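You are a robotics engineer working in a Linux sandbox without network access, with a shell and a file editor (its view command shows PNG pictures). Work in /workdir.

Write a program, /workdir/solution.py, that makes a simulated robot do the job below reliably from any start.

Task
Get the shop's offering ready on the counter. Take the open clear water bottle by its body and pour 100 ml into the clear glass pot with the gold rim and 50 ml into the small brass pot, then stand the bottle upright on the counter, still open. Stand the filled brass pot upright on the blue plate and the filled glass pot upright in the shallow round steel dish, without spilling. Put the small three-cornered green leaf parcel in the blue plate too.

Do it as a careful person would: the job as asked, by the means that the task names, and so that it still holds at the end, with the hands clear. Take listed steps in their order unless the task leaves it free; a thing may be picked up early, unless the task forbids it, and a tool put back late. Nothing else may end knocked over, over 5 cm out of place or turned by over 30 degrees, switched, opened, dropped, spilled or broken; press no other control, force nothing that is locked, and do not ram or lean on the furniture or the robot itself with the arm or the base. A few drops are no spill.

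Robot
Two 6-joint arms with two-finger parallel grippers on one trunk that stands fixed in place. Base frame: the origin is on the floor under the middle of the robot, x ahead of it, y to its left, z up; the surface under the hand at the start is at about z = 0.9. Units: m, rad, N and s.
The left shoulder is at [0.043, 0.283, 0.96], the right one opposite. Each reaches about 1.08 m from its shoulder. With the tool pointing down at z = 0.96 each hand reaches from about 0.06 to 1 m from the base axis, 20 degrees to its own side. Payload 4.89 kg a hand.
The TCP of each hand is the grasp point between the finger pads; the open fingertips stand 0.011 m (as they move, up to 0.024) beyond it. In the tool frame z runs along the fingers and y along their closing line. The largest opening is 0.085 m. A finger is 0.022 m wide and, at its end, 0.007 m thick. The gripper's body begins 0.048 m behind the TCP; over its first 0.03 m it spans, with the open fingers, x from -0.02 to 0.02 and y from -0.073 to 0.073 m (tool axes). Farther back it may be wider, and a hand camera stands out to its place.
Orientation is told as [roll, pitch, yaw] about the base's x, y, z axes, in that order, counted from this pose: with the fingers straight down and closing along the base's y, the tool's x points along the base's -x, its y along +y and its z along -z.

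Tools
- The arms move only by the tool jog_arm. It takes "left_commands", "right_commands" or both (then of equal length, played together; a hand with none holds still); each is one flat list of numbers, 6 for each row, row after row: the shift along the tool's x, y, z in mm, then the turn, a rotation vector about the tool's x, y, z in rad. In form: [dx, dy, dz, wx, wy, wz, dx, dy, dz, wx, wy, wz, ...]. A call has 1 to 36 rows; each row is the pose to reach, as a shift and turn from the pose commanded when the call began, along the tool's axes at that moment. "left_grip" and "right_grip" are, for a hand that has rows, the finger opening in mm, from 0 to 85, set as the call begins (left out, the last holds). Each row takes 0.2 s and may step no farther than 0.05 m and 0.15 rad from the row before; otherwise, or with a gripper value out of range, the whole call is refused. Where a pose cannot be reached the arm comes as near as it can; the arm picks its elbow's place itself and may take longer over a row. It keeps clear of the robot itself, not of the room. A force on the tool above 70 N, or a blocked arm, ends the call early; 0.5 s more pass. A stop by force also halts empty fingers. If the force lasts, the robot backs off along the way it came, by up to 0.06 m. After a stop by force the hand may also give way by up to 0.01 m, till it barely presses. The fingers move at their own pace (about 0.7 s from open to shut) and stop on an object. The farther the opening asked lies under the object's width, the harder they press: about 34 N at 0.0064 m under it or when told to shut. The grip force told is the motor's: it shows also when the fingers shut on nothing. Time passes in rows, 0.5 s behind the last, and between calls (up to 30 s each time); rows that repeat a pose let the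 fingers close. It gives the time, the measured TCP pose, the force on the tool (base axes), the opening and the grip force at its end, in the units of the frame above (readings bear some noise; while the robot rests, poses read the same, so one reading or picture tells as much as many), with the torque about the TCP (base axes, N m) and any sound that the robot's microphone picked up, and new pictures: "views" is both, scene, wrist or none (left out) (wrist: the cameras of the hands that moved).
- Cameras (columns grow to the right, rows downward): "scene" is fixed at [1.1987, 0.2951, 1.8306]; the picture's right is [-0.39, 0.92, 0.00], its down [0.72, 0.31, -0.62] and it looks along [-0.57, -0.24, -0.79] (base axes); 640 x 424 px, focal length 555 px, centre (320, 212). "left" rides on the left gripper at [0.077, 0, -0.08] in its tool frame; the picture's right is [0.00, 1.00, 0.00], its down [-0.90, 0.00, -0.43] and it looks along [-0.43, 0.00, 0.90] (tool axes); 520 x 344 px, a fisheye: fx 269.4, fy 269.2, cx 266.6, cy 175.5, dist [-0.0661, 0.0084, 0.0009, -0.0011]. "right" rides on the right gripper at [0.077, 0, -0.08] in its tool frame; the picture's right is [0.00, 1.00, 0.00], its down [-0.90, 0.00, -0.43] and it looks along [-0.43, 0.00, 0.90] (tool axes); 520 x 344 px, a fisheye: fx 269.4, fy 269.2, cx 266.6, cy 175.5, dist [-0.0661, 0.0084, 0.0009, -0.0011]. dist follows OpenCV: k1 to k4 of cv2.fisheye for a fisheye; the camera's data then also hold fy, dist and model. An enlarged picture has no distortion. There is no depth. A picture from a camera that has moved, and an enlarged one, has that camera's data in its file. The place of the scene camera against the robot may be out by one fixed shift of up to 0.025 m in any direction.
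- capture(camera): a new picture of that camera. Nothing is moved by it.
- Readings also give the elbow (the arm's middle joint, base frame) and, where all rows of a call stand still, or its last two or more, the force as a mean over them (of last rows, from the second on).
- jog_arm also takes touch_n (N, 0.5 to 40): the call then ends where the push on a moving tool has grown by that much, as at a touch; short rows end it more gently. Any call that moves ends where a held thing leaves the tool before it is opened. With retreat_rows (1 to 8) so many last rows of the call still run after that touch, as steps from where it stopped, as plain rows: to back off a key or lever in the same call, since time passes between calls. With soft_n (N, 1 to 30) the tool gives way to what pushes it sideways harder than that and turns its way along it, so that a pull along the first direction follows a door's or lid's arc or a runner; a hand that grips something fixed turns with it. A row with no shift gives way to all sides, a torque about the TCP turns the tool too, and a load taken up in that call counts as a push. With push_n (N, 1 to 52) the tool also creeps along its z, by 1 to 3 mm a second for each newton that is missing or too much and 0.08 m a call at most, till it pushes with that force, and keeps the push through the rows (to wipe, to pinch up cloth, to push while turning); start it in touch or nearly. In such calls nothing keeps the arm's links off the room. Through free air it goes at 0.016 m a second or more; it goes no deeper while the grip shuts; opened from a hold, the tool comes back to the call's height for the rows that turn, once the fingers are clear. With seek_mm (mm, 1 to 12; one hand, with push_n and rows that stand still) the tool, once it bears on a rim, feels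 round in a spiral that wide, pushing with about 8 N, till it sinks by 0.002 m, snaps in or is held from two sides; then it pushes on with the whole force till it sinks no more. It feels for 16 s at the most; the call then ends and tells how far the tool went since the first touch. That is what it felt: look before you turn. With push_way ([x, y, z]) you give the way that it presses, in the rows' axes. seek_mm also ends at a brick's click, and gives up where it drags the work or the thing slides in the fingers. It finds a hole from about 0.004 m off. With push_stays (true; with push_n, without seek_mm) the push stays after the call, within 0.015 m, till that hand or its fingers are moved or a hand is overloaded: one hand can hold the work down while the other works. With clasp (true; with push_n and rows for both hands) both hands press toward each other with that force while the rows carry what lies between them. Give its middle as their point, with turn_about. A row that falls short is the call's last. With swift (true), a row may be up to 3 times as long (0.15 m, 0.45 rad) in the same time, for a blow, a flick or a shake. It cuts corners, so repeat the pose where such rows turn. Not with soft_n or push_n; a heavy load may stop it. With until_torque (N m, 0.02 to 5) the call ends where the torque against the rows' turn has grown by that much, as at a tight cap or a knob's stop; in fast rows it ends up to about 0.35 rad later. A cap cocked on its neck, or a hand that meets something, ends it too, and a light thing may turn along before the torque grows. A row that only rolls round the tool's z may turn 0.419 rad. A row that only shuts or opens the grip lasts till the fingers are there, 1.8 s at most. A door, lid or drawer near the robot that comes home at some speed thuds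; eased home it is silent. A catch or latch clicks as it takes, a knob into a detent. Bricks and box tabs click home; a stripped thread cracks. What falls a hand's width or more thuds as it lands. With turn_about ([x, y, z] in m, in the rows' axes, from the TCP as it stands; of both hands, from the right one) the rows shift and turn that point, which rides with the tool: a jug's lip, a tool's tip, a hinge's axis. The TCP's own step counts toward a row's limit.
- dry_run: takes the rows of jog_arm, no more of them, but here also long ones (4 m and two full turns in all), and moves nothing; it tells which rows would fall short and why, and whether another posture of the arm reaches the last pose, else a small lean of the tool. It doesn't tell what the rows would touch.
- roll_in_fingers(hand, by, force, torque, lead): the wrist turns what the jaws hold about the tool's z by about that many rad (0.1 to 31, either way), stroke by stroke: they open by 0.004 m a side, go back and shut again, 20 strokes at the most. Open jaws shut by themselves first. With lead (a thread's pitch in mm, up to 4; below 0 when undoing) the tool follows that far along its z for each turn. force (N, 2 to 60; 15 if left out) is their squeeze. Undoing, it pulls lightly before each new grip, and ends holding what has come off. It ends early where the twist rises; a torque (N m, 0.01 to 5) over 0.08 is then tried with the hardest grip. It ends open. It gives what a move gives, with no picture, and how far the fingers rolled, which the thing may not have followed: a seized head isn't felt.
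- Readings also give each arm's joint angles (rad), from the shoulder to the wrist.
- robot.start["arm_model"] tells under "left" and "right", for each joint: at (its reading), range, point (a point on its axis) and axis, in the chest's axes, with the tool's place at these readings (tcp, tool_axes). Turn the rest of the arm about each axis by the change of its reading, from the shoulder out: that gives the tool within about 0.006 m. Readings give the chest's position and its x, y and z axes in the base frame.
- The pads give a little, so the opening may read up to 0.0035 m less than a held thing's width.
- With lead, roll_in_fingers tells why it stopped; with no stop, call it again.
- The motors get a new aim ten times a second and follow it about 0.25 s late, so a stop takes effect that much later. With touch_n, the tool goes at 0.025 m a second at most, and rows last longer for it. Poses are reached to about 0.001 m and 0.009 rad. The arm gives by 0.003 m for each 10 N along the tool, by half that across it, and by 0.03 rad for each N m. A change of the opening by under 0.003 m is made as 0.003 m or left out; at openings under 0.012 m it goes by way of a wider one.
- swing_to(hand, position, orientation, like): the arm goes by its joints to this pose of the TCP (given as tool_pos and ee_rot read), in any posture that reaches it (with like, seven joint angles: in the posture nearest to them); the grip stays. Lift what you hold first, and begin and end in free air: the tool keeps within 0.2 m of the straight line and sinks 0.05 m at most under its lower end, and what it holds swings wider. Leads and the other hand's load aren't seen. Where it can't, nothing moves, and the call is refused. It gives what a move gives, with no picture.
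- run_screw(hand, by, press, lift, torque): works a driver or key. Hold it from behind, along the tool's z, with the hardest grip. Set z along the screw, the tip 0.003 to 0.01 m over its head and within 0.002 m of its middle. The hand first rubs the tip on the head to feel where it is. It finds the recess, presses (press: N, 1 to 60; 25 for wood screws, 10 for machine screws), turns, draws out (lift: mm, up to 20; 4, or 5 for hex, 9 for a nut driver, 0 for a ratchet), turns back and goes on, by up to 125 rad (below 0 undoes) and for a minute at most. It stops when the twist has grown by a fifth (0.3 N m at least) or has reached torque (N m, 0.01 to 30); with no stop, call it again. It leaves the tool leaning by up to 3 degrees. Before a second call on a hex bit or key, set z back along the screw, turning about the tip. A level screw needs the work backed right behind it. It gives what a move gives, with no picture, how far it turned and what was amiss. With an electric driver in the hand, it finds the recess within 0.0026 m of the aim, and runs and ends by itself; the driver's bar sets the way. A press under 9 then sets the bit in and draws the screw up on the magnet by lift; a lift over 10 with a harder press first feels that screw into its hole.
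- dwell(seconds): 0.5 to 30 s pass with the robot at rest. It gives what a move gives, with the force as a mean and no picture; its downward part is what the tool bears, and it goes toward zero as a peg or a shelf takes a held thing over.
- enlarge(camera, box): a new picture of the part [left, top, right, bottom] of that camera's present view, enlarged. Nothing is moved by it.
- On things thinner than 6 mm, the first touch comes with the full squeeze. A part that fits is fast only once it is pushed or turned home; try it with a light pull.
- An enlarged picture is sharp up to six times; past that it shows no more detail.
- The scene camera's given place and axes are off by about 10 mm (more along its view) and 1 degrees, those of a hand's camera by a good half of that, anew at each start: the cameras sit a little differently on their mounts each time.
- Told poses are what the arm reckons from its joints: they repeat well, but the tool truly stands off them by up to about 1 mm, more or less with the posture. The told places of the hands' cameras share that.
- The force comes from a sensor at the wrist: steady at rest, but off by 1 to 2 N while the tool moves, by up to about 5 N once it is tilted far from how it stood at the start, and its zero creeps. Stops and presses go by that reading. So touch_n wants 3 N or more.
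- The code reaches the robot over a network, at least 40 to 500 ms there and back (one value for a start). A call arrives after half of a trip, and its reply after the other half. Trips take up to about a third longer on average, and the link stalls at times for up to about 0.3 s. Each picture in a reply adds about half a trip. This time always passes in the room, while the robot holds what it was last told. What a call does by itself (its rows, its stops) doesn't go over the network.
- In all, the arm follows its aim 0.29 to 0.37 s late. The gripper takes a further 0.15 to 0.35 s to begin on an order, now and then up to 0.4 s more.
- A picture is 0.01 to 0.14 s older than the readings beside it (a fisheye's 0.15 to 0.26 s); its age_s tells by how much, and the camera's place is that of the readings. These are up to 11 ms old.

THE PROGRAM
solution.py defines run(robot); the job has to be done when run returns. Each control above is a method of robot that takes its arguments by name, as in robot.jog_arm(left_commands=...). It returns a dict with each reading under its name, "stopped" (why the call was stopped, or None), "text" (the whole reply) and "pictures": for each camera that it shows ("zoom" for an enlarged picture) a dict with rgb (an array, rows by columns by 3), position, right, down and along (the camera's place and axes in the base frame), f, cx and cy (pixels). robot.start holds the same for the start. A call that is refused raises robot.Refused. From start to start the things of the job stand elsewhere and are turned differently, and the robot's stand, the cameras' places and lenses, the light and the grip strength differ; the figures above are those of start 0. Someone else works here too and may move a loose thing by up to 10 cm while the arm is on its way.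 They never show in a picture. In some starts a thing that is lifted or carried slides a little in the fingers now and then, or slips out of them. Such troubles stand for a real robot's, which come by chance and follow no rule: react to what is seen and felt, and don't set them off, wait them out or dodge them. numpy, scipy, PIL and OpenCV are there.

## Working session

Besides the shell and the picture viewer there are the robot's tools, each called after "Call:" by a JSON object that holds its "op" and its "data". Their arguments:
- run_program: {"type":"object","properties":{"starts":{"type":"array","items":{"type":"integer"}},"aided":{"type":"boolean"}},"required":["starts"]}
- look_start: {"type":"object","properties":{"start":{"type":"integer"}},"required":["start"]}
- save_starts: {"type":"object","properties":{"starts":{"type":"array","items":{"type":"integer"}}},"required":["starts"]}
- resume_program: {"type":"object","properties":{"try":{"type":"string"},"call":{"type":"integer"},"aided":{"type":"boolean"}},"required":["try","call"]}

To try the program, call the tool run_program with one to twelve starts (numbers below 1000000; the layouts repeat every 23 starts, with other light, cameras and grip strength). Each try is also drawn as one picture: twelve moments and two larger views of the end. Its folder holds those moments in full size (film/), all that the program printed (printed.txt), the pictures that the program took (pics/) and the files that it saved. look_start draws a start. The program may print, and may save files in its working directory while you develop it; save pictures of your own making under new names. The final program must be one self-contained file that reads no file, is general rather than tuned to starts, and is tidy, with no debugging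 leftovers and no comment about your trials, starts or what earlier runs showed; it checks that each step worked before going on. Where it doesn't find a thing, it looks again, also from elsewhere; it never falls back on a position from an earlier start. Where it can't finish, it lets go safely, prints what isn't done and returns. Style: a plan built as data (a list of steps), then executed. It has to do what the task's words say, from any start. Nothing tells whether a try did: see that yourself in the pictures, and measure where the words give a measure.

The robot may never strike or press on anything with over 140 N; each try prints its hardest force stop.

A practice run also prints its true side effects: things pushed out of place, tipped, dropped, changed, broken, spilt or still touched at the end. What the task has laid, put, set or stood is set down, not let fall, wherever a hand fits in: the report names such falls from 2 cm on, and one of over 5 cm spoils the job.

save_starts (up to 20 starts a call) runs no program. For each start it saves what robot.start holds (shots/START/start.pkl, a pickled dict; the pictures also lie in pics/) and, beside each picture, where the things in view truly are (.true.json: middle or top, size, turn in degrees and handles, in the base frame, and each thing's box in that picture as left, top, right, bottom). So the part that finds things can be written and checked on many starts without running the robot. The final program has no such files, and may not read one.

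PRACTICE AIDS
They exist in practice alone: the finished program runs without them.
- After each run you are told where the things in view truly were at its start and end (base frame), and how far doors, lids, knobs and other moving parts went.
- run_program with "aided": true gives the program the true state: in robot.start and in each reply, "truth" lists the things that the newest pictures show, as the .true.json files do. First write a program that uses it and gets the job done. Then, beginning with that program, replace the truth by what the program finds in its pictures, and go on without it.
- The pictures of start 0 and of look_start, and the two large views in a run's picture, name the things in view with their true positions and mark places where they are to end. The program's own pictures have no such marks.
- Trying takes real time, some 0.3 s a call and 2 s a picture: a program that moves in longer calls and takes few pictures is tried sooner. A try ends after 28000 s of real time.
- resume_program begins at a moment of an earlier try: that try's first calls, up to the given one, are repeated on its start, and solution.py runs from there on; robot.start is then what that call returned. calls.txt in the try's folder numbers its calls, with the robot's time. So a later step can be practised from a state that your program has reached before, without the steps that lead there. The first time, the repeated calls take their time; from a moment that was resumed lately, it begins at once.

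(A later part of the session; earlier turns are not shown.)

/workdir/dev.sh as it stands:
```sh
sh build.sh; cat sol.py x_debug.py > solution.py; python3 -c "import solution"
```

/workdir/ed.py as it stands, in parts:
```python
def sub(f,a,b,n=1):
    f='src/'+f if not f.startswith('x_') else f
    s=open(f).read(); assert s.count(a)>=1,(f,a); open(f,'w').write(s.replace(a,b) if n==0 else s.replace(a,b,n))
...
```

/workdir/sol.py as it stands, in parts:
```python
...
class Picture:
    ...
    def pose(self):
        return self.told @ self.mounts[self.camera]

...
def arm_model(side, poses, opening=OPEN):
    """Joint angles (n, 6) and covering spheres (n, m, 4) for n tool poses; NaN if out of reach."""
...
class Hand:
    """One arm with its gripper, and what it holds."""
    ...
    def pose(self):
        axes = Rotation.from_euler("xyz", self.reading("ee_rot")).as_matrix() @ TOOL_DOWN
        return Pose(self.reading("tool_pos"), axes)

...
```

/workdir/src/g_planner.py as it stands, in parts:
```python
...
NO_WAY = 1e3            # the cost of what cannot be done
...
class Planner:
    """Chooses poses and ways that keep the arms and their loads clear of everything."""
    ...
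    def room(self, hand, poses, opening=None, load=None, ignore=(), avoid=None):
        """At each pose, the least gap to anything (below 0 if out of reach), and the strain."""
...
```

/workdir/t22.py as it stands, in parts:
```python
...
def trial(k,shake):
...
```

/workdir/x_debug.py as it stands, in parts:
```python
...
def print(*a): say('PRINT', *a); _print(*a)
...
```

```bash
cd /workdir && tail -n 25 /tmp/bash_jobs.1000/8641de282b82/stdout | cut -c1-260; cat /tmp/bash_jobs.1000/8641de282b82/stderr | tail -5; nproc
```

```text
1029:NO_WAY = 1e3            # the cost of what cannot be done
1112:        return (3 * ramp(gap, 0.035, 0.0) ** 2 + strain + NO_WAY * (gap < 0.002)
1133:        best, least, refusals = None, NO_WAY, 0
1160:        for i in np.flatnonzero(costs < NO_WAY):
1164:        return [poses[i] for i in np.argsort(costs)[:4] if costs[i] < NO_WAY]
1405:        if cost >= NO_WAY:
1534:            if cost >= NO_WAY:
1641:        if planner.carrier(name)[0] >= NO_WAY > planner.carrier(name, ["bottle"])[0]:
MEAN high [0.67 2.58 1.81 0.  ] more than usual [3 0 0 0] 23
127 plate     ok t 237 cpu  6 jrate 2.4 high [0.0, 2.6, 1.8, 0.0] l-45,-90,0 l-15,-90,0
150 plate     ok t 238 cpu  6 jrate 2.4 high [0.0, 2.4, 1.8, 0.0] l-45,-90,0 l-15,-90,0
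173 dish      ok t 237 cpu  8 jrate 2.4 high [0.0, 2.6, 1.8, 0.0] l-45,-90,0 l-15,-90,0
MEAN high [0.75 2.64 1.81 0.  ] more than usual [14  2  0  0] 115
 17           FAIL t 135 cpu  9 jrate 1.4 high [0.0] GB r0,90,0 r30,90,0 glass pot !stand the brass pot on the plate: there is no free way for the right hand !stand the brass pot on the plate: there is no free way for the right hand !stand the brass 
 88           ok t 252 cpu  6 jrate 1.5 high [0.0, 2.6, 1.8, 0.0] GB l-15,-90,0 l-15,-90,0 brass pot GB
 95           FAIL t 139 cpu 10 jrate 1.4 high [0.0] GB r-15,90,0 r30,90,0 glass pot !stand the brass pot on the plate: there is no free way for the right hand !stand the brass pot on the plate: there is no free way for the right hand !stand the bras
117           FAIL t 140 cpu  8 jrate 2.8 high [0.0] GB r-15,90,0 r15,90,0 glass pot !stand the brass pot on the plate: there is no free way for the right hand !stand the brass pot on the plate: there is no free way for the right hand !stand the bras
127           ok t 237 cpu  6 jrate 2.4 high [0.0, 2.6, 1.8, 0.0] GB l-45,-90,0 l-15,-90,0 plate
150           ok t 238 cpu  5 jrate 2.4 high [0.0, 2.6, 1.8, 0.0] GB l-45,-90,0 l-15,-90,0 glass pot
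155           FAIL t 138 cpu  9 jrate 1.4 high [0.0] GB r0,90,0 r30,90,0 glass pot !stand the brass pot on the plate: there is no free way for the right hand !stand the brass pot on the plate: there is no free way for the right hand !stand the brass 
173           ok t 237 cpu  5 jrate 2.4 high [0.0, 2.6, 1.8, 0.0] GB l-45,-90,0 l-15,-90,0 glass pot
MEAN high [0.68 2.61 1.81 0.  ] more than usual [24  2  0  0] 180
2
```

```bash
cd /workdir && cat > /tmp/e8.py <<'E'
import sys; sys.path.insert(0,'/workdir')
from ed import *
sub('g_planner.py','strain + NO_WAY * (gap < 0.002)','strain + 2 * NO_WAY * (gap < 0.002)')
sub('g_planner.py','# the cost of what cannot be done','# what costs more than this cannot be done')
E
python3 /tmp/e8.py; sh dev.sh; cat > t47.py <<'E'
from t22 import *
sol_print=print
_m=Hand.follow
def follow(s,poses):
    j=arm_model(s.side,[s.pose]+poses)[0]; r=np.abs(np.diff(j,axis=0)).max(0)/.2
    if r.max()>2: sol_print('FAST',s.side,s.held,r.round(1),s.pose.p.round(2),poses[-1].p.round(2),j[0].round(2),j[-1].round(2))
    _m(s,poses)
Hand.follow=follow
_r=Planner.route
def route(s,hand,goal,ignore=()):
    r=_r(s,hand,goal,ignore)
    if r is None and s.whim==0: sol_print('NOWAY',hand.side,hand.pose.p.round(2),goal.p.round(2),s.room(hand,[hand.pose,goal])[0].round(3),{n:p.p[:2].round(2).tolist() for n,p in s.places.items()})
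    return r
Planner.route=route
for k in sys.argv[1:]: print(trial(int(k),'late')[:90])
E
python3 t47.py 17 95 117 155 127 | cut -c1-330
```

```text
NOWAY right [ 0.56 -0.09  1.01] [ 0.4  -0.42  1.3 ] [-0.025  0.113] {'glass pot': [0.54, -0.21], 'brass pot': [0.66, 0.2], 'cap': [0.82, -0.05], 'plate': [0.63, 0.43], 'dish': [0.68, -0.44], 'parcel': [0.78, 0.2], 'bottle': [0.6, -0.01]}
NOWAY right [ 0.56 -0.09  1.01] [ 0.4  -0.42  1.3 ] [-0.025  0.113] {'glass pot': [0.54, -0.21], 'brass pot': [0.66, 0.2], 'cap': [0.82, -0.05], 'plate': [0.63, 0.43], 'dish': [0.68, -0.44], 'parcel': [0.78, 0.2], 'bottle': [0.6, -0.01]}
 17           FAIL t 135 cpu  9 jrate 1.4 high [0.0] GB r0,90,0 r30,90,0 glass pot !stand 
NOWAY right [ 0.64 -0.12  1.01] [ 0.4  -0.42  1.3 ] [-0.021  0.113] {'glass pot': [0.63, -0.2], 'brass pot': [0.5, 0.08], 'cap': [0.77, -0.05], 'plate': [0.57, 0.52], 'dish': [0.63, -0.46], 'parcel': [0.75, 0.2], 'bottle': [0.68, -0.04]}
NOWAY right [ 0.64 -0.12  1.01] [ 0.4  -0.42  1.3 ] [-0.021  0.113] {'glass pot': [0.63, -0.2], 'brass pot': [0.5, 0.08], 'cap': [0.77, -0.05], 'plate': [0.57, 0.52], 'dish': [0.63, -0.46], 'parcel': [0.75, 0.2], 'bottle': [0.68, -0.04]}
 95           FAIL t 139 cpu  9 jrate 1.4 high [0.0] GB r-15,90,0 r30,90,0 glass pot !stan
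NOWAY right [ 0.52 -0.1   1.01] [ 0.4  -0.42  1.3 ] [-0.022  0.113] {'glass pot': [0.49, -0.17], 'brass pot': [0.75, 0.1], 'cap': [0.72, -0.1], 'plate': [0.56, 0.37], 'dish': [0.62, -0.42], 'parcel': [0.46, 0.13], 'bottle': [0.58, -0.04]}
NOWAY right [ 0.52 -0.1   1.01] [ 0.4  -0.42  1.3 ] [-0.022  0.113] {'glass pot': [0.49, -0.17], 'brass pot': [0.75, 0.1], 'cap': [0.72, -0.1], 'plate': [0.56, 0.37], 'dish': [0.62, -0.42], 'parcel': [0.46, 0.13], 'bottle': [0.58, -0.04]}
FAST right None [0.8 1.8 0.4 2.8 0.5 1.4] [ 0.46 -0.16  1.01] [ 0.41 -0.23  1.01] [-0.18  0.05  2.7   3.67  0.66 -0.54] [-0.62 -0.75  2.85  2.4   0.4  -1.25]
117           FAIL t 140 cpu  7 jrate 2.8 high [0.0] GB r-15,90,0 r15,90,0 glass pot !stan
NOWAY right [ 0.56 -0.09  1.01] [ 0.4  -0.42  1.3 ] [-0.025  0.113] {'glass pot': [0.53, -0.18], 'brass pot': [0.66, 0.2], 'cap': [0.82, -0.05], 'plate': [0.63, 0.43], 'dish': [0.68, -0.44], 'parcel': [0.78, 0.2], 'bottle': [0.6, -0.01]}
NOWAY right [ 0.56 -0.09  1.01] [ 0.4  -0.42  1.3 ] [-0.025  0.113] {'glass pot': [0.53, -0.18], 'brass pot': [0.66, 0.2], 'cap': [0.82, -0.05], 'plate': [0.63, 0.43], 'dish': [0.68, -0.44], 'parcel': [0.78, 0.2], 'bottle': [0.6, -0.01]}
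155           FAIL t 138 cpu 10 jrate 1.4 high [0.0] GB r0,90,0 r30,90,0 glass pot !stand 
FAST right None [1.2 0.4 0.7 2.3 0.5 2.4] [ 0.36 -0.51  1.27] [ 0.28 -0.09  1.22] [-1.2  -0.21  1.48  0.45  1.08 -2.72] [ 0.17 -0.82  2.25  2.13  0.91 -0.63]
127           ok t 237 cpu  5 jrate 2.4 high [0.0, 2.6, 1.8, 0.0] GB l-45,-90,0 l-15,-90,0
```

```bash
cd /workdir; ls; wc -l src/*.py; cat build.sh dev.sh
```

```text
build.sh
dev.py
dev.sh
dish.pkl
ed.py
exp1.py
exp2.py
exp3.py
exp4.py
exp5.py
exp6.py
exp7.py
exp8.py
lg.sh
lib.py
mont.py
pics
rl.py
runs
shore.pkl
shots
sights.pkl
sol.py
solution.py
src
src_015
src_018
src_020
start0
t1.py
t10.py
t11.py
t12.py
t13.py
t14.py
t15.py
t16.py
t17.py
t18.py
t19.py
t19b.py
t2.py
t20.py
t21.py
t22.py
t23.py
t24.py
t25.py
t26.py
t27.py
t28.py
t29.py
t3.py
t30.py
t31.py
t32.py
t33.py
t34.py
t35.py
t36.py
t37.py
t38.py
t39.py
t4.py
t40.py
t41.py
t42.py
t43.py
t44.py
t45.py
t46.py
t47.py
t5.py
t6.py
t7.py
t8.py
t9.py
view
views.pkl
x_common.py
x_debug.py
  109 src/a_head.py
   60 src/b_things.py
  281 src/c_vision.py
  235 src/d_arms.py
   62 src/e_water.py
  266 src/f_eyes.py
  288 src/g_planner.py
  499 src/h_job.py
 1800 total
cat src/*.py > sol.py
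sh build.sh; cat sol.py x_debug.py > solution.py; python3 -c "import solution"
```

```bash
cd /workdir; cat src/g_planner.py
```

```text
# ---------------------------------------------------------------------------------------------
# Planning
# ---------------------------------------------------------------------------------------------

BOTTLE_DIP = np.radians(22)
BOTTLE_HOLD = Pose(GRIPS["bottle"].height * UP - 0.004 * X, tool_axes(0.0, BOTTLE_DIP)).inverse()
BOTTLE_APPROACH = 0.085
HOVER = 0.055
BEARINGS = np.arange(24) * np.pi / 12
LIFTS = (0.0, 0.03, 0.07, 0.12, 0.2, 0.3, 0.4)
# Corners of a way: at which share of it, and how far aside. A load has more, so as to stay low.
DETOURS = [(0.5, swing) for swing in (0.0, 0.1, -0.1, 0.2, -0.2)]
LOW_DETOURS = list(product((0.0, 0.25, 0.5, 0.75, 1.0), (0.04, 0.08, 0.13, -0.04, -0.08, -0.13)))
NO_WAY = 1e3            # what costs more than this cannot be done
NO_LOAD = (None, None)


def rest_pose(side):
    return Pose(np.array([0.40, 0.42 * SIDES[side], 1.30]), TOOL_DOWN)


def top_hold(name, yaw):
    """The pose of a thing in a hand that took it from above, turned by `yaw` against it."""
    return Pose(GRIPS[name].height * UP, tool_axes(yaw)).inverse()


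def sampled(poses):
    """Poses along the straight ways from one pose to the next."""
    samples = [poses[0]]
    for start, goal in zip(poses, poses[1:]):
        distance, angle = start.gap(goal)
        count = int(max(distance / 0.02, angle / 0.1)) + 1
        samples += start.toward(goal, np.arange(1, count + 1) / count)
    return samples


def segment_gap(point, start, end):
    share = np.clip((point - start) @ (end - start) / (length(end - start) ** 2 + 1e-9), 0, 1)
    return length(start + share * (end - start) - point)


class Stance(namedtuple("Stance", "bearing roll rise")):
    """A way to pour: where to, with which turn of the bottle in itself, and how much higher."""

    def bottle(self, rim, tilt):
        """The bottle's pose at a tilt. It stays low while its lip comes over the rim."""
        axes = turn(self.bearing * UP) @ turn(tilt * Y)
        leaning = min(tilt / 1.1, 1)
        over_foot = GRIPS["bottle"].carry + MOUTH_Z * np.cos(tilt) + 0.021 * np.sin(tilt)
        over_finger = (0.013 + (MOUTH_Z - GRIPS["bottle"].height - 0.018) * np.cos(tilt)
                       + (0.074 * abs(np.sin(self.roll)) - LIP[0]) * np.sin(tilt))
        drop = max(0.017, COUNTER_Z + max(over_foot, over_finger) - rim[2]) + self.rise * leaning
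        short = 0.06 * np.sqrt(min(drop, 0.045)) + 0.12 * (1 - np.sin(np.pi / 2 * leaning))
        lip = rim - short * heading(self.bearing) + drop * UP
        return Pose(lip - axes @ LIP, axes @ turn(self.roll * UP))


class Planner:
    """Chooses poses and ways that keep the arms and their loads clear of everything."""

    def __init__(self, hands, eyes):
        self.hands, self.eyes, self.places = hands, eyes, eyes.places
        self.near_edge = WORK_AREA[0]   # before this, the counter may end
        self.far_edge = WORK_AREA[1]    # beyond this, the counter may bear unknown things
        self.outline = None             # of what is surely the counter
        self.whim = 0.0                 # added at random to the costs, to get other plans
        self.random = np.random.default_rng(2)

    def other(self, hand):
        return next(other for other in self.hands.values() if other is not hand)

    def room(self, hand, poses, opening=None, load=None, ignore=(), avoid=None):
        """At each pose, the least gap to anything (below 0 if out of reach), and the strain."""
        joints, spheres = hand.model(poses, opening, load)
        margins = np.minimum(joints - JOINT_LOW, JOINT_HIGH - joints)
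        x, y, z, radii = np.moveaxis(spheres, -1, 0)
        gaps = [np.hypot(x - MAST[0], y - MAST[1]) - 0.07 - radii,
                2 * (z - radii - COUNTER_Z)[:, PAD_SPHERES:ARM_SPHERES] + 0.005]
        for name, place in self.places.items():
            if name not in ignore:
                kind = KINDS[name]
                gaps.append(outside(np.hypot(x - place.p[0], y - place.p[1]) - kind.radius,
                                    z - place.p[2] - kind.height) - radii)
        if avoid is not None:
            gaps.append(sphere_gaps(spheres, avoid)[:, None] - 0.02)
        gap = np.min([part.min(1) for part in gaps], 0)
        unknown = (outside(self.far_edge - x, z - COUNTER_Z - 0.11) - radii).min(1)
        strain = 2 * ramp(unknown, 0.02, -0.04) + np.sum(ramp(margins, 0.3, 0.0) ** 2, 1)
        if spheres.shape[1] > ARM_SPHERES:
            strain += ramp(x[:, 0], self.near_edge, self.near_edge - 0.1)
        return np.where(margins.min(1) > 0, gap, -1.0), np.nan_to_num(strain)

    def costs(self, hand, options, **situation):
        """The cost of each option, which is a list of poses; all lists are equally long."""
        gap, strain = self.room(hand, [pose for poses in options for pose in poses], **situation)
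        gap, strain = gap.reshape(len(options), -1).min(1), strain.reshape(len(options), -1).max(1)
        return (3 * ramp(gap, 0.035, 0.0) ** 2 + strain + 2 * NO_WAY * (gap < 0.002)
                + self.whim * self.random.random(len(options)))

    def route(self, hand, goal, ignore=()):
        """The corners of the best way to a pose, or None."""
        start = hand.pose
        situation = dict(ignore=ignore, avoid=self.other(hand).spheres())
        needed = np.clip(self.room(hand, [start, goal], **situation)[0].min() - 0.002, -0.02, 0.006)
        aside = unit(np.cross(UP, goal.p - start.p))
        turns = start.toward(goal, [0.5, 0.0, 1.0])
        if start.gap(goal)[1] > 1.5:
            turns.append(standing(np.zeros(3), np.pi) @ turns[0])
        shapes = [*product(LIFTS, DETOURS), *product([0.0], LOW_DETOURS if hand.held else [])]
        lift_cost, gap_cost = (30.0, 1.5) if hand.held else (1.0, 3.0)
        ways = []
        for (lift, (share, swing)), (rank, turned) in product(shapes, enumerate(turns)):
            z = (max if hand.held else min)(start.p[2], goal.p[2]) + lift
            detour = Pose(start.p + share * (goal.p - start.p) + swing * aside, turned.R)
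            corners = [start, detour, goal] if swing or rank else [start, goal]
            ways.append((lift_cost * lift + 2 * abs(swing) + 0.05 * rank + 0.1 * abs(share - 0.5),
                         [corner.at_height(max(z, corner.p[2])) for corner in corners] + [goal]))
        best, least, refusals = None, NO_WAY, 0
        for cost, corners in sorted(ways, key=lambda way: way[0]):
            if cost >= least or refusals > 8:
                break
            gap, strain = self.room(hand, sampled([start] + corners), **situation)
            cost += gap_cost * ramp(gap.min(), 0.035, 0.0) ** 2 + strain.max()
            if cost < least and gap.min() >= needed:
                if hand.can_follow(corners):
                    best, least = corners, cost
                else:
                    refusals += 1
        return best

    def lookout(self, hand, sights, avoid, best_dip):
        """Poses, best first, from which a hand's camera sees each target past its spheres."""
        points = np.concatenate([target.points for target, _ in sights])
        centre = (points.min(0) + points.max(0)) / 2
        scene = unit(self.eyes.view("scene").pose.p - centre)
        poses, costs = [], []
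        for bearing, dip, distance in product(BEARINGS, (0.4, 0.6, 0.9, 1.2), (0.36, 0.48, 0.6)):
            ray = np.cos(dip) * heading(bearing) - np.sin(dip) * UP
            axes = tool_axes(bearing, dip + 0.25)
            pose = Pose(centre - distance * ray - axes @ self.eyes.rides[hand.side].p, axes)
            poses.append(pose)
            costs.append(2 * distance + 1.5 * abs(dip - best_dip) + abs(ray @ scene)
                         + 0.5 * length(pose.p - hand.pose.p) + 4 * ramp(pose.p[2], 1.12, 1.0))
        costs = costs + self.costs(hand, [[pose] for pose in poses], avoid=avoid)
        for i in np.flatnonzero(costs < NO_WAY):
            view, own = self.eyes.view(hand.side, poses[i]), hand.spheres([poses[i]])
            costs[i] += sum(8 * (1 - target.share(view, np.r_[spheres, own]))
                            for target, spheres in sights)
        return [poses[i] for i in np.argsort(costs)[:4] if costs[i] < NO_WAY]

    def bottle_grasp(self, hand):
        """Cost and bearing of the best way to take the bottle."""
        grasps = [standing(self.places["bottle"].p, bearing) @ BOTTLE_HOLD.inverse()
                  for bearing in BEARINGS]
        options = [[grasp.shifted(-share * BOTTLE_APPROACH * heading(bearing))
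                    for share in (0, 0.5, 1)] for grasp, bearing in zip(grasps, BEARINGS)]
        costs = self.costs(hand, options, opening=OPEN, ignore=["bottle"])
        costs += self.awkward(hand, grasps)
        return costs.min(), BEARINGS[costs.argmin()]

    def awkward(self, hand, poses):
        """A small cost for pointing the tool elsewhere than away from the shoulder."""
        shoulder = RIGHT_BASE * [1, -SIDES[hand.side], 1]
        angles = [azimuth(pose.R @ [-1, 0, 1]) - azimuth(pose.p - shoulder) for pose in poses]
        return 0.3 * wrapped(np.array(angles)) ** 2 + length([pose.p - shoulder for pose in poses])

    def stance(self, hand, hold, pot, volume, amount):
        """Cost and stance of the best way to pour.

        Best is the bottle lying on one finger, where its weight cannot turn it between the pads.
        """
        rim, grip = self.places[pot].apply(KINDS[pot].height * UP), hold.inverse()
        first, last = brim_tilt(volume), brim_tilt(volume - amount - 90)
        rolls = np.radians([90, -90, 82, -82, 70, -70])
        stances = [Stance(*values) for values in product(BEARINGS, rolls, (0.0, 0.008, 0.018))]
        options = [[stance.bottle(rim, tilt) @ grip for tilt in (0, 0.5, 1.0, first - 0.08, last)]
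                   for stance in stances]
        costs = self.costs(hand, options, opening=np.mean(GRIPS["bottle"].widths),
                           load=("bottle", hold), ignore=["bottle", pot])
        costs += [15 * np.cos(stance.roll) + 80 * stance.rise for stance in stances]
        costs += self.awkward(hand, [poses[0] for poses in options])
        if hand.held:
            costs += [0.2 * hand.pose.gap(poses[0])[1] for poses in options]
        return costs.min(), stances[costs.argmin()]

    def mark_counter(self):
        """Take the part of the counter that the things span for free of other things."""
        feet = np.concatenate([place.apply(circle(KINDS[name].radius / 2, 0, 12))
                               for name, place in self.places.items() if name != "parcel"])
        self.outline = cv2.convexHull(feet[:, :2].astype(np.float32))
        self.near_edge = min(place.p[0] for place in self.places.values())
        self.far_edge = max(place.p[0] for place in self.places.values()) + 0.04

    def bottle_spot(self, hand):
        """Cost and pose of the best place to stand the bottle, out of the way of later steps."""
        ways, arms = [], []
        for name, vessel in VESSELS.items():
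            carrier, hold = self.carrier(name)[1]
            ways.append((self.places[name].p, self.places[vessel].p))
            arms.append(carrier.spheres([self.places[name] @ hold.inverse()], loaded=False))
        spots = [spot for spot in level_grid(WORK_AREA, COUNTER_Z)[::12, ::12].reshape(-1, 3)
                 if cv2.pointPolygonTest(self.outline, tuple(spot[:2]), True) > 0.02]
        spots.append(hand.origin.p)
        yaw = azimuth(hand.load.R @ X)
        poses = [standing(spot, yaw + change) for spot in spots for change in (0, 0.5, -0.5, 1, -1)]
        grasps = [pose @ hand.hold.inverse() for pose in poses]
        costs = self.costs(hand, [[grasp] for grasp in grasps], opening=OPEN)
        costs += self.costs(hand, [[grasp.shifted(-BOTTLE_APPROACH * pose.R @ X)] for grasp, pose
                                   in zip(grasps, poses)], opening=OPEN, load=NO_LOAD)
        costs += [sum(8 * ramp(segment_gap(pose.p, *way), 0.24, 0.08) ** 2 for way in ways)
                  + 2 * length(grasp.p - hand.pose.p) for grasp, pose in zip(grasps, poses)]
        bottles = np.array([thing_spheres("bottle", pose) for pose in poses])
        costs += 8 * ramp(sphere_gaps(bottles, np.concatenate(arms)), 0.07, 0.0) ** 2
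        costs += self.awkward(hand, grasps)
        return costs.min(), poses[costs.argmin()]

    def seats(self, name, vessel):
        """The poses that a thing may take in the plate or the dish, each with a cost."""
        centre = self.places[vessel].at_height(FLOOR_Z).p
        if vessel == "dish":
            offsets = [np.zeros(3)]
        elif name == "parcel":
            offsets = [off * heading(way) for off in (0.03, 0.04, 0.05) for way in BEARINGS]
        else:
            offsets = 0.036 * heading(BEARINGS[::2])
        seats = [standing(centre + offset, yaw) for offset in offsets for yaw in BEARINGS]
        if name != "parcel":
            return seats, np.zeros(len(seats))
        spans = [length(seat.apply(KINDS[name].hull[:3]) - centre).max() for seat in seats]
        return seats, 3 * ramp(np.array(spans), 0.06, 0.1)

    def seat(self, hand, name, hold, ignore=()):
        """Cost and pose of the best place for a thing that is held from above."""
        seats, costs = self.seats(name, VESSELS[name])
        tools = [seat @ hold.inverse() for seat in seats]
        costs += self.costs(hand, [[tool, tool.shifted(HOVER * UP)] for tool in tools],
                            opening=GRIPS[name].opening, load=(name, hold),
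                            ignore=[name, VESSELS[name], *ignore])
        costs += self.awkward(hand, tools)
        parcel = hand.load if hand.held == "parcel" else self.places["parcel"]
        costs += [(8 if name == "parcel" else -8) * length(seat.p - parcel.p) for seat in seats]
        return costs.min(), seats[costs.argmin()]

    def gate(self, hand, vessel, axes):
        """The free place nearest to a vessel, about on the load's way; None if it is there."""
        centre, start = self.places[vessel].p, hand.origin.at_height(COUNTER_Z).p
        least = KINDS[vessel].radius + KINDS[hand.held].radius + 0.012
        options = product(np.arange(least, length(start - centre) - 0.03, 0.01),
                          np.arange(-3, 4) * 0.2)
        for distance, angle in sorted(options, key=lambda pair: pair[0] + 0.08 * abs(pair[1])):
            gate = Pose(centre + distance * heading(azimuth(start - centre) + angle), axes)
            if angle and not self.near_edge < gate.p[0] < self.far_edge - 0.04:
                continue
            tool = gate @ hand.hold.inverse()
            if self.room(hand, [tool], opening=GRIPS[hand.held].opening)[0][0] > 0.005:
                return gate
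        return None

    def top_grasp(self, hand, name, ignore=()):
        """Cost and hold of the best way to take a thing from above."""
        holds = [top_hold(name, yaw) for yaw in ((0, np.pi) if name == "parcel" else BEARINGS)]
        grasps = [self.places[name] @ hold.inverse() for hold in holds]
        beneath = [vessel for vessel in ("plate", "dish") if self.lies_in(name, vessel)]
        costs = self.costs(hand, [[grasp, grasp.shifted(HOVER * UP)] for grasp in grasps],
                           opening=GRIPS[name].opening, load=NO_LOAD,
                           ignore=[name, *beneath, *ignore])
        costs += self.awkward(hand, grasps)
        return costs.min(), holds[costs.argmin()]

    def carrier(self, name, ignore=()):
        """Cost, and hand and hold, of the best way to bring a thing to its vessel."""
        options = []
        for hand in self.hands.values():
            cost, hold = self.top_grasp(hand, name, ignore)
            options.append((cost + self.seat(hand, name, hold, ignore)[0], (hand, hold)))
        return min(options, key=lambda option: option[0])

    def straddles(self, hand):
        """Whether a hand is down at a thing, which may stand between its fingers."""
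        return hand.pose.p[2] < COUNTER_Z + 0.14 and any(
            length((place.p - hand.pose.p)[:2]) < KINDS[name].radius + 0.04
            for name, place in self.places.items())

    def lies_in(self, name, vessel, within=None):
        gap = length((self.places[name].p - self.places[vessel].p)[:2])
        return gap < (within or KINDS[vessel].radius)
```

```bash
cd /workdir; cat src/h_job.py
```

```text
# ---------------------------------------------------------------------------------------------
# The job
# ---------------------------------------------------------------------------------------------

SHORTFALL = 2.5         # ml; a pour that is shorter than this is topped up
SURPLUS_TRUST = 0.6     # the share of a dose's error that is expected of the next one too
USUAL_FILL = 500.0      # ml; where the water level is first looked for
STILL = 0.005           # a thing that is seen this close to its place has not been moved
RIM_GAP = 0.016         # under a load that crosses a rim; it may slide a little on the way
MOST_SLIDE = 0.006      # a pot that has slid farther in the fingers is taken anew
MOST_BOTTLE_SLIDE = (0.045, 0.2)    # the same for the bottle, in m and rad

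# The left hand's poses for finding the things (x, y, z, bearing, dip); the right one mirrors them.
SURVEY = [(0.53, 0.24, 1.34, 0.0, np.pi / 2), (0.60, 0.42, 1.29, -1.5, 1.4),
          (0.45, 0.50, 1.30, 0.0, np.pi / 2), (0.62, 0.16, 1.32, 0.8, np.pi / 2)]


class Job:
    """The steps of the job. Each can be run again after a trouble, and checks its own result."""

    def __init__(self, robot):
        self.link = Link(robot)
        self.hands = {side: Hand(self.link, side) for side in SIDES}
        self.eyes = Eyes(self.link, self.hands)
        self.planner = Planner(self.hands, self.eyes)
        self.places = self.eyes.places
        self.volume = USUAL_FILL
        self.first_volume = None
        self.surplus = 0.0      # the bottle pours as if it held so many ml more than it does
        self.poured = dict.fromkeys(MEASURES, 0.0)
        self.fallen = set()

    # Moving and looking

    def holder(self, name):
        return next((hand for hand in self.hands.values() if hand.held == name), None)

    def go(self, hand, goal, *onward):
        """Take a hand to a pose, and straight onward; if the other is in the way, it makes room."""
        if hand.pose.gap(goal)[0] < 0.01 and hand.pose.gap(goal)[1] < 0.05:
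            return hand.move(goal, *onward)
        corners = self.planner.route(hand, goal)
        other = self.planner.other(hand)
        if corners is None and not other.held:
            other.move(*self.planner.route(other, rest_pose(other.side)) or [])
            corners = self.planner.route(hand, goal)
        if corners is None:
            raise Trouble(f"there is no free way for the {hand.side} hand")
        hand.move(*corners, *onward)

    def rest(self, hand):
        self.go(hand, rest_pose(hand.side))

    def watch(self, hand, sights, avoid, dip=0.4):
        """Put a free hand where its camera has these sights, clear of the spheres to avoid."""
        for pose in self.planner.lookout(hand, sights, avoid, dip):
            corners = self.planner.route(hand, pose)
            if corners:
                return hand.move(*corners)
        self.rest(hand)

    def observe(self, hand, target, on_bottle):
        """Turn a free hand's camera on one target."""
        sights = [(target, self.eyes.blockers(on_bottle, but=hand))]
        self.watch(hand, sights, self.planner.other(hand).spheres(), 0.5 if on_bottle else 0.9)

    def nearer_hand(self, place):
        return self.hands["left" if place.p[1] > 0 else "right"]

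    def find(self, name):
        """See where a thing is now: at its place, round about, from elsewhere, or anywhere."""
        eyes = self.eyes
        if eyes.look(name) or not eyes.search([name]):
            return
        free = [hand for hand in self.hands.values() if not hand.held]
        for hand in sorted(free, key=lambda hand: -hand.pose.p[2]):
            self.observe(hand, mark_target(name, self.places[name]), name == "bottle")
            if eyes.look(name) or not eyes.search([name]) or not eyes.search([name], WORK_AREA):
                return
        raise Trouble(f"the {name} is not to be found")

    def stayed(self, name, hand, within=STILL):
        """Look at a thing; tells whether it and the hand are still as they were planned for."""
        place, tool = self.places[name], hand.pose
        self.find(name)
        distance, angle = place.gap(self.places[name])
        return distance < within and angle < 0.15 and tool.gap(hand.pose)[0] < STILL

    def glance(self, start, goal):
        """Look again at the things along a way, as far as they are in plain view."""
        for name, place in list(self.places.items()):
            near = segment_gap(place.p, start * [1, 1, 0] + place.p[2] * UP,
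                               goal * [1, 1, 0] + place.p[2] * UP) < 0.2 + KINDS[name].radius
            if (near and self.eyes.cameras_for(mark_target(name, place), name == "bottle", 0.6)
                    and not self.eyes.look(name, most=1)):
                self.eyes.search([name])

    # Taking and letting go

    def choose(self, options, what):
        cost, choice = min(options, key=lambda option: option[0])
        if cost >= NO_WAY:
            raise Trouble(f"no way was found to {what}")
        return choice

    def seize(self, hand, name, hold):
        """Shut the fingers on a thing and lift it a little."""
        hand.grip(0.0)
        if not hand.grips(name):
            raise Trouble(f"the fingers did not get the {name}")
        hand.held, hand.hold, hand.origin = name, hold, self.places[name]
        self.eyes.forget(name)
        hand.move(self.carrying(hand, hand.load.at_height(hand.origin.p[2])))
        if not hand.grips(name):
            raise Slip(f"the {name} has slipped out of the fingers")

    def carrying(self, hand, place):
        """The tool's pose with its load just above a place."""
        return place.shifted(GRIPS[hand.held].carry * UP) @ hand.hold.inverse()

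    def land(self, hand, place):
        """Lower the load by touch onto a place below it; gives how far it has slid down."""
        depth = hand.load.p[2] - place.p[2]
        if not hand.lower(depth + 0.015, depth - 0.008) or not hand.grips(hand.held):
            raise Trouble(f"the {hand.held} did not come to stand")
        slide = hand.load.p[2] - place.p[2]
        hand.hold = hand.pose.inverse() @ hand.load.at_height(place.p[2])
        return slide

    def let_go(self, hand):
        name, landed = hand.held, hand.load
        hand.grip(GRIPS[name].opening)
        hand.held = None
        self.eyes.forget(name, landed)
        self.draw_back(hand)

    def set_down(self, hand, place):
        self.go(hand, self.carrying(hand, place))
        if hand.held == "bottle":
            self.eyes.check_hold(hand)
            hand.move(self.carrying(hand, place))
        self.land(hand, place)
        self.let_go(hand)

    def draw_back(self, hand):
        """Take the open fingers away from what stands between them."""
        tool = hand.pose
        ahead = tool.R @ UP
        shift = 0.07 * UP if ahead[2] < -0.8 else -BOTTLE_APPROACH * unit(ahead * [1, 1, 0])
        hand.move(tool.shifted(shift))

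    def recover(self):
        """After a trouble: note what has been lost, put down all but the bottle, free the hands."""
        for hand in self.hands.values():
            if hand.held and not hand.grips(hand.held):
                self.eyes.forget(hand.held, standing(hand.load.at_height(COUNTER_Z).p))
                self.fallen.add(hand.held)
                hand.held = None
            if hand.held in VESSELS:
                self.set_down(hand, hand.origin)
            elif not hand.held and self.planner.straddles(hand):
                hand.grip(hand.opening + 0.02)
                self.draw_back(hand)

    def give_up(self):
        """Set down what is held and take the hands away."""
        self.recover()
        if self.holder("bottle"):
            self.stand_bottle()
        for hand in self.hands.values():
            self.rest(hand)

    # The bottle

    def read_level(self):
        """Find the standing bottle; gives the millilitres in it, or None."""
        self.find("bottle")
        bottle, doubt = self.places["bottle"], 120.0 if self.first_volume else 250.0
        volume = self.eyes.volume(bottle, self.volume, doubt)
        if volume is None:
            self.observe(self.nearer_hand(bottle), shore_target(bottle, self.volume), True)
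            volume = self.eyes.volume(bottle, self.volume, doubt)
        return volume

    def take_bottle(self):
        """Take the bottle with the hand that is best placed for the pours still to do."""
        planner = self.planner
        volume = self.read_level()
        if volume is None:
            raise Trouble("the water level is not to be seen")
        self.volume, self.first_volume = volume, self.first_volume or volume
        due = [pot for pot in MEASURES if self.missing(pot)]
        options = []
        for hand in self.hands.values():
            costs = [planner.stance(hand, BOTTLE_HOLD, pot, volume, self.missing(pot))[0]
                     for pot in due]
            cost = planner.bottle_grasp(hand)[0] + costs[0] + min(sum(costs[1:]), 8)
            options.append((cost, hand))
        return self.grasp_bottle(self.choose(options, "pour"))

    def grasp_bottle(self, hand):
        self.rest(self.planner.other(hand))
        hand.grip(OPEN)
        for _ in range(4):
            bearing = self.choose([self.planner.bottle_grasp(hand)], "take the bottle")
            grasp = standing(self.places["bottle"].p, bearing) @ BOTTLE_HOLD.inverse()
            self.go(hand, grasp.shifted(-BOTTLE_APPROACH * heading(bearing)))
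            if self.stayed("bottle", hand):
                hand.move(standing(self.places["bottle"].p, bearing) @ BOTTLE_HOLD.inverse())
                self.seize(hand, "bottle", BOTTLE_HOLD)
                return hand
        raise Trouble("the bottle does not stay in its place")

    def gauge(self, hand, bottle, doubt):
        """Hold the bottle at an upright pose; gives the millilitres in it, or None."""
        hand.move(bottle @ hand.hold.inverse())
        error = self.eyes.check_hold(hand)
        hand.move(bottle @ hand.hold.inverse())
        return self.eyes.volume(hand.load, self.volume, doubt) if error < 0.0012 else None

    def rim(self, pot):
        return self.places[pot].p + KINDS[pot].height * UP

    def face(self, hand, pot):
        """Bring the upright bottle before a pot, with the other hand's camera on both."""
        other, amount = self.planner.other(hand), self.missing(pot)
        for _ in range(4):
            self.find(pot)
            self.glance(hand.pose.p, self.places[pot].p)
            cost, stance = self.planner.stance(hand, hand.hold, pot, self.volume, amount)
            if cost >= NO_WAY:
                self.stand_bottle()
                raise Trouble(f"the {hand.side} hand cannot pour into the {pot}")
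            brim = brim_tilt(self.volume)
            bottles = [stance.bottle(self.rim(pot), tilt) for tilt in np.linspace(0, brim + 0.1, 9)]
            tools = [bottle @ hand.hold.inverse() for bottle in bottles]
            upright, tilted = (hand.spheres([tools[i]], loaded=False) for i in (0, -1))
            sights = [(neck_target(bottles[0]), upright),
                      (shore_target(bottles[0], self.volume - amount / 2), upright),
                      (neck_target(bottles[-1]), tilted),
                      (mark_target(pot, self.places[pot]), hand.spheres([tools[-1]]))]
            self.watch(other, sights, hand.spheres(sampled([hand.pose, tools[0]])[::4] + tools))
            if self.stayed(pot, hand):
                self.go(hand, tools[0])
                if not hand.can_follow(tools):
                    raise Trouble(f"the {hand.side} arm cannot tilt the bottle there")
                if self.stayed(pot, hand):
                    return stance
        raise Trouble(f"the {pot} does not stay in its place")

    def tilt(self, hand, stance, rim, goal):
        """Turn the bottle along a stance, from its present tilt to another."""
        start = hand.tilt
        tilts = start + (goal - start) * np.r_[eased(int(abs(goal - start) / 0.065) + 2), 1.0]
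        hand.follow([stance.bottle(rim, tilt) @ hand.hold.inverse() for tilt in tilts])

    def aim(self, hand, stance, pot, rim, tilt):
        """With the lip above the pot, see the two again and set it right."""
        for _ in range(4):
            self.eyes.check_hold(hand)
            if not self.eyes.look(pot, most=1) or length(self.rim(pot) - rim) > 0.006:
                raise Trouble(f"the {pot} is no longer under the bottle")
            goal = stance.bottle(rim, tilt)
            miss = length(goal.apply(LIP) - hand.load.apply(LIP))
            hand.move(goal @ hand.hold.inverse())
            if miss < 0.004:
                return
        raise Trouble("the bottle keeps sliding in the fingers")

    def let_out(self, hand, stance, pot, rim, dose):
        """Tilt the bottle over a pot, pour a dose by the flow law, and right the bottle again."""
        volume = self.volume + self.surplus
        ready = brim_tilt(volume) - READY_GAP
        try:
            self.tilt(hand, stance, rim, ready)
            self.aim(hand, stance, pot, rim, ready)
            self.book(pot, dose)
            hand.follow([stance.bottle(rim, tilt) @ hand.hold.inverse()
                         for tilt in dose_tilts(volume, dose)])
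        finally:
            if hand.grips("bottle"):
                self.tilt(hand, stance, rim, 0.0)

    def book(self, pot, amount):
        self.poured[pot] += amount
        self.volume -= amount

    def missing(self, pot):
        """Millilitres still to be poured into a pot."""
        rest = MEASURES[pot] - self.poured[pot]
        return rest if rest > SHORTFALL else 0.0

    def pour(self, pot):
        """Pour a pot's measure in doses; the water level in the bottle tells what each came to."""
        if not self.missing(pot):
            return
        hand = self.holder("bottle")
        if hand and np.any(np.greater(hand.hold.gap(BOTTLE_HOLD), MOST_BOTTLE_SLIDE)):
            self.stand_bottle()
        hand = self.holder("bottle") or self.take_bottle()
        stance = self.face(hand, pot)
        rim = self.rim(pot)
        upright = stance.bottle(rim, 0.0)
        self.volume = self.gauge(hand, upright, 40.0) or self.volume
        self.surplus *= SURPLUS_TRUST
        for _ in range(7):
            dose = np.interp(self.missing(pot), MISSING, DOSES)
            self.let_out(hand, stance, pot, rim, dose)
            extra = self.volume - (self.gauge(hand, upright, 25.0 + dose / 2) or self.volume)
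            self.book(pot, extra)
            self.surplus = np.clip(self.surplus + SURPLUS_TRUST * extra, -50.0, 50.0)
            if not self.missing(pot):
                return
        raise Trouble(f"the {pot} holds only {self.poured[pot]:.0f} ml")

    def stand_bottle(self):
        hand = self.holder("bottle")
        if hand:
            self.glance(hand.pose.p, hand.origin.p)
            spot = self.choose([self.planner.bottle_spot(hand)], "stand the bottle")
            self.rest(self.planner.other(hand))
            self.set_down(hand, spot)
        self.find("bottle")

    def take_stock(self):
        """Tell what has been poured, and what the standing bottle has lost in all."""
        for pot, amount in self.poured.items():
            print(f"Poured {amount:.0f} ml into the {pot}")
        volume = self.read_level()
        if volume:
            print(f"The bottle holds {self.first_volume - volume:.0f} ml less than before")

    # The pots and the parcel

    def make_way(self, name):
        """Stand the bottle elsewhere if it is all that keeps the hands from a thing."""
        planner = self.planner
        if planner.carrier(name)[0] >= NO_WAY > planner.carrier(name, ["bottle"])[0]:
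            options = [(planner.bottle_grasp(hand)[0], hand) for hand in self.hands.values()]
            self.grasp_bottle(self.choose(options, "move the bottle"))
        if self.holder("bottle"):
            self.stand_bottle()

    def take(self, name):
        """Take a thing from above, with the hand that is best placed to bring it to its vessel."""
        for _ in range(4):
            self.make_way(name)
            hand, hold = self.choose([self.planner.carrier(name)], f"take the {name}")
            self.rest(self.planner.other(hand))
            self.go(hand, (self.places[name] @ hold.inverse()).shifted(HOVER * UP))
            hand.grip(GRIPS[name].opening)
            if self.stayed(name, hand):
                grasp = self.places[name] @ hold.inverse()
                hand.move(grasp.shifted(HOVER * UP))
                if hand.lower(HOVER) and hand.pose.p[2] > grasp.p[2] + 0.004:
                    raise Trouble(f"the fingers met something above the {name}")
                self.seize(hand, name, hold)
                return hand
        raise Trouble(f"the {name} does not stay in its place")

    def seat(self, hand):
        name = hand.held
        return self.choose([self.planner.seat(hand, name, hand.hold)], f"set the {name} down")

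    def bring(self, hand):
        """Carry a load low to the side of its vessel; tells whether it may go on from there.

        A pot is stood down there, to feel whether it has slid and to keep it safe meanwhile.
        """
        name, vessel = hand.held, VESSELS[hand.held]
        self.glance(hand.load.p, self.places[vessel].p)
        gate = self.planner.gate(hand, vessel, self.seat(hand).R)
        if gate is None:
            return True
        self.go(hand, self.carrying(hand, gate))
        hand.origin = gate
        if name not in MEASURES:
            self.find(vessel)
            return True
        slide = self.land(hand, gate)
        return self.stayed(vessel, hand, 0.02) and slide < MOST_SLIDE

    def lift_in(self, hand):
        """Lift a load over the rim of its vessel and stand it inside."""
        vessel = VESSELS[hand.held]
        for _ in range(3):
            seat = self.seat(hand)
            above = seat.at_height(COUNTER_Z + KINDS[vessel].height + RIM_GAP)
            self.go(hand, above @ hand.hold.inverse(), self.carrying(hand, seat))
            hold = hand.hold
            self.land(hand, seat)
            if self.stayed(vessel, hand, 0.01):
                return
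            hand.hold = hold
        raise Trouble(f"the {vessel} does not stay in its place")

    def check_upright(self, pot):
        """Look closely at a pot that has fallen: its outline fits only if it still stands."""
        place = self.places[pot]
        hand = self.nearer_hand(place)
        self.observe(hand, mark_target(pot, place), False)
        sighting = self.eyes.sight(hand.side, pot, place.p)
        if not sighting or sighting.quality < 0.55:
            raise Trouble(f"the {pot} has fallen and is not seen to stand upright")

    def is_put(self, name):
        vessel = VESSELS[name]
        self.find(name)
        if name in self.fallen and name in MEASURES:
            self.check_upright(name)
        self.find(vessel)
        return self.planner.lies_in(name, vessel, 0.02 if vessel == "dish" else 0.07)

    def put(self, name):
        """Get a thing into its vessel. If it has slid on the way, it is taken anew."""
        for _ in range(4):
            if self.is_put(name):
                return
            hand = self.take(name)
            if self.bring(hand):
                self.lift_in(hand)
            self.let_go(hand)
        raise Trouble(f"the {name} is not in the {VESSELS[name]}")

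    # First and last

    def survey(self):
        """Find all the things from above; seeing them from several sides calibrates the cameras."""
        for hand in self.hands.values():
            hand.move(hand.pose.at_height(SURVEY[0][2]))
        for index, (x, y, z, bearing, dip) in enumerate(SURVEY):
            for side, sign in SIDES.items():
                pose = Pose(np.array([x, sign * y, z]), tool_axes(sign * bearing, dip))
                self.go(self.hands[side], pose)
            unseen = [name for name in KINDS
                      if name not in self.places or not self.eyes.look(name, most=3)]
            if unseen:
                self.eyes.search(unseen, WORK_AREA)
            missing = [name for name in KINDS if name not in self.places and name != "cap"]
            if index and not missing:
                self.eyes.tolerance = 0.004
                return self.planner.mark_counter()
        raise Trouble("not found: " + ", ".join(missing))

    def finish(self):
        """Take the hands away and see that everything is still as it should be."""
        for name in VESSELS:
            for hand in self.hands.values():
                if not hand.held:
                    self.rest(hand)
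            self.put(name)
        self.find("bottle")
        for hand in self.hands.values():
            self.rest(hand)


Step = namedtuple("Step", "title action arguments", defaults=[()])
PLAN = [
    Step("find the things", Job.survey),
    Step("pour 100 ml into the glass pot", Job.pour, ["glass pot"]),
    Step("pour 50 ml into the brass pot", Job.pour, ["brass pot"]),
    Step("stand the bottle on the counter", Job.stand_bottle),
    Step("measure what is left in the bottle", Job.take_stock),
    Step("stand the brass pot on the plate", Job.put, ["brass pot"]),
    Step("stand the glass pot in the dish", Job.put, ["glass pot"]),
    Step("put the parcel in the plate", Job.put, ["parcel"]),
    Step("clear the hands and check the offering", Job.finish),
]
ATTEMPTS = 9


def carry_out(job, step):
    """Run a step, and again after each trouble; tells whether it worked."""
    job.planner.whim = 0.0
    for attempt in range(ATTEMPTS):
        try:
            if attempt:
                job.recover()
            step.action(job, *step.arguments)
            return True
        except Trouble as trouble:
            print(f"{step.title}: {trouble}")
            if not isinstance(trouble, Slip):
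                job.planner.whim = min(job.planner.whim + 1.0, 3.0)
    return False


def run(robot):
    job = Job(robot)
    for index, step in enumerate(PLAN):
        if not carry_out(job, step):
            carry_out(job, Step("let go", Job.give_up))
            print("Not done: " + "; ".join(later.title for later in PLAN[index:]))
            return
    print("Done")
    for name in sorted(job.fallen - {"parcel"}):
        print(f"The {name} slipped out of the fingers on the way and may have lost water")
```

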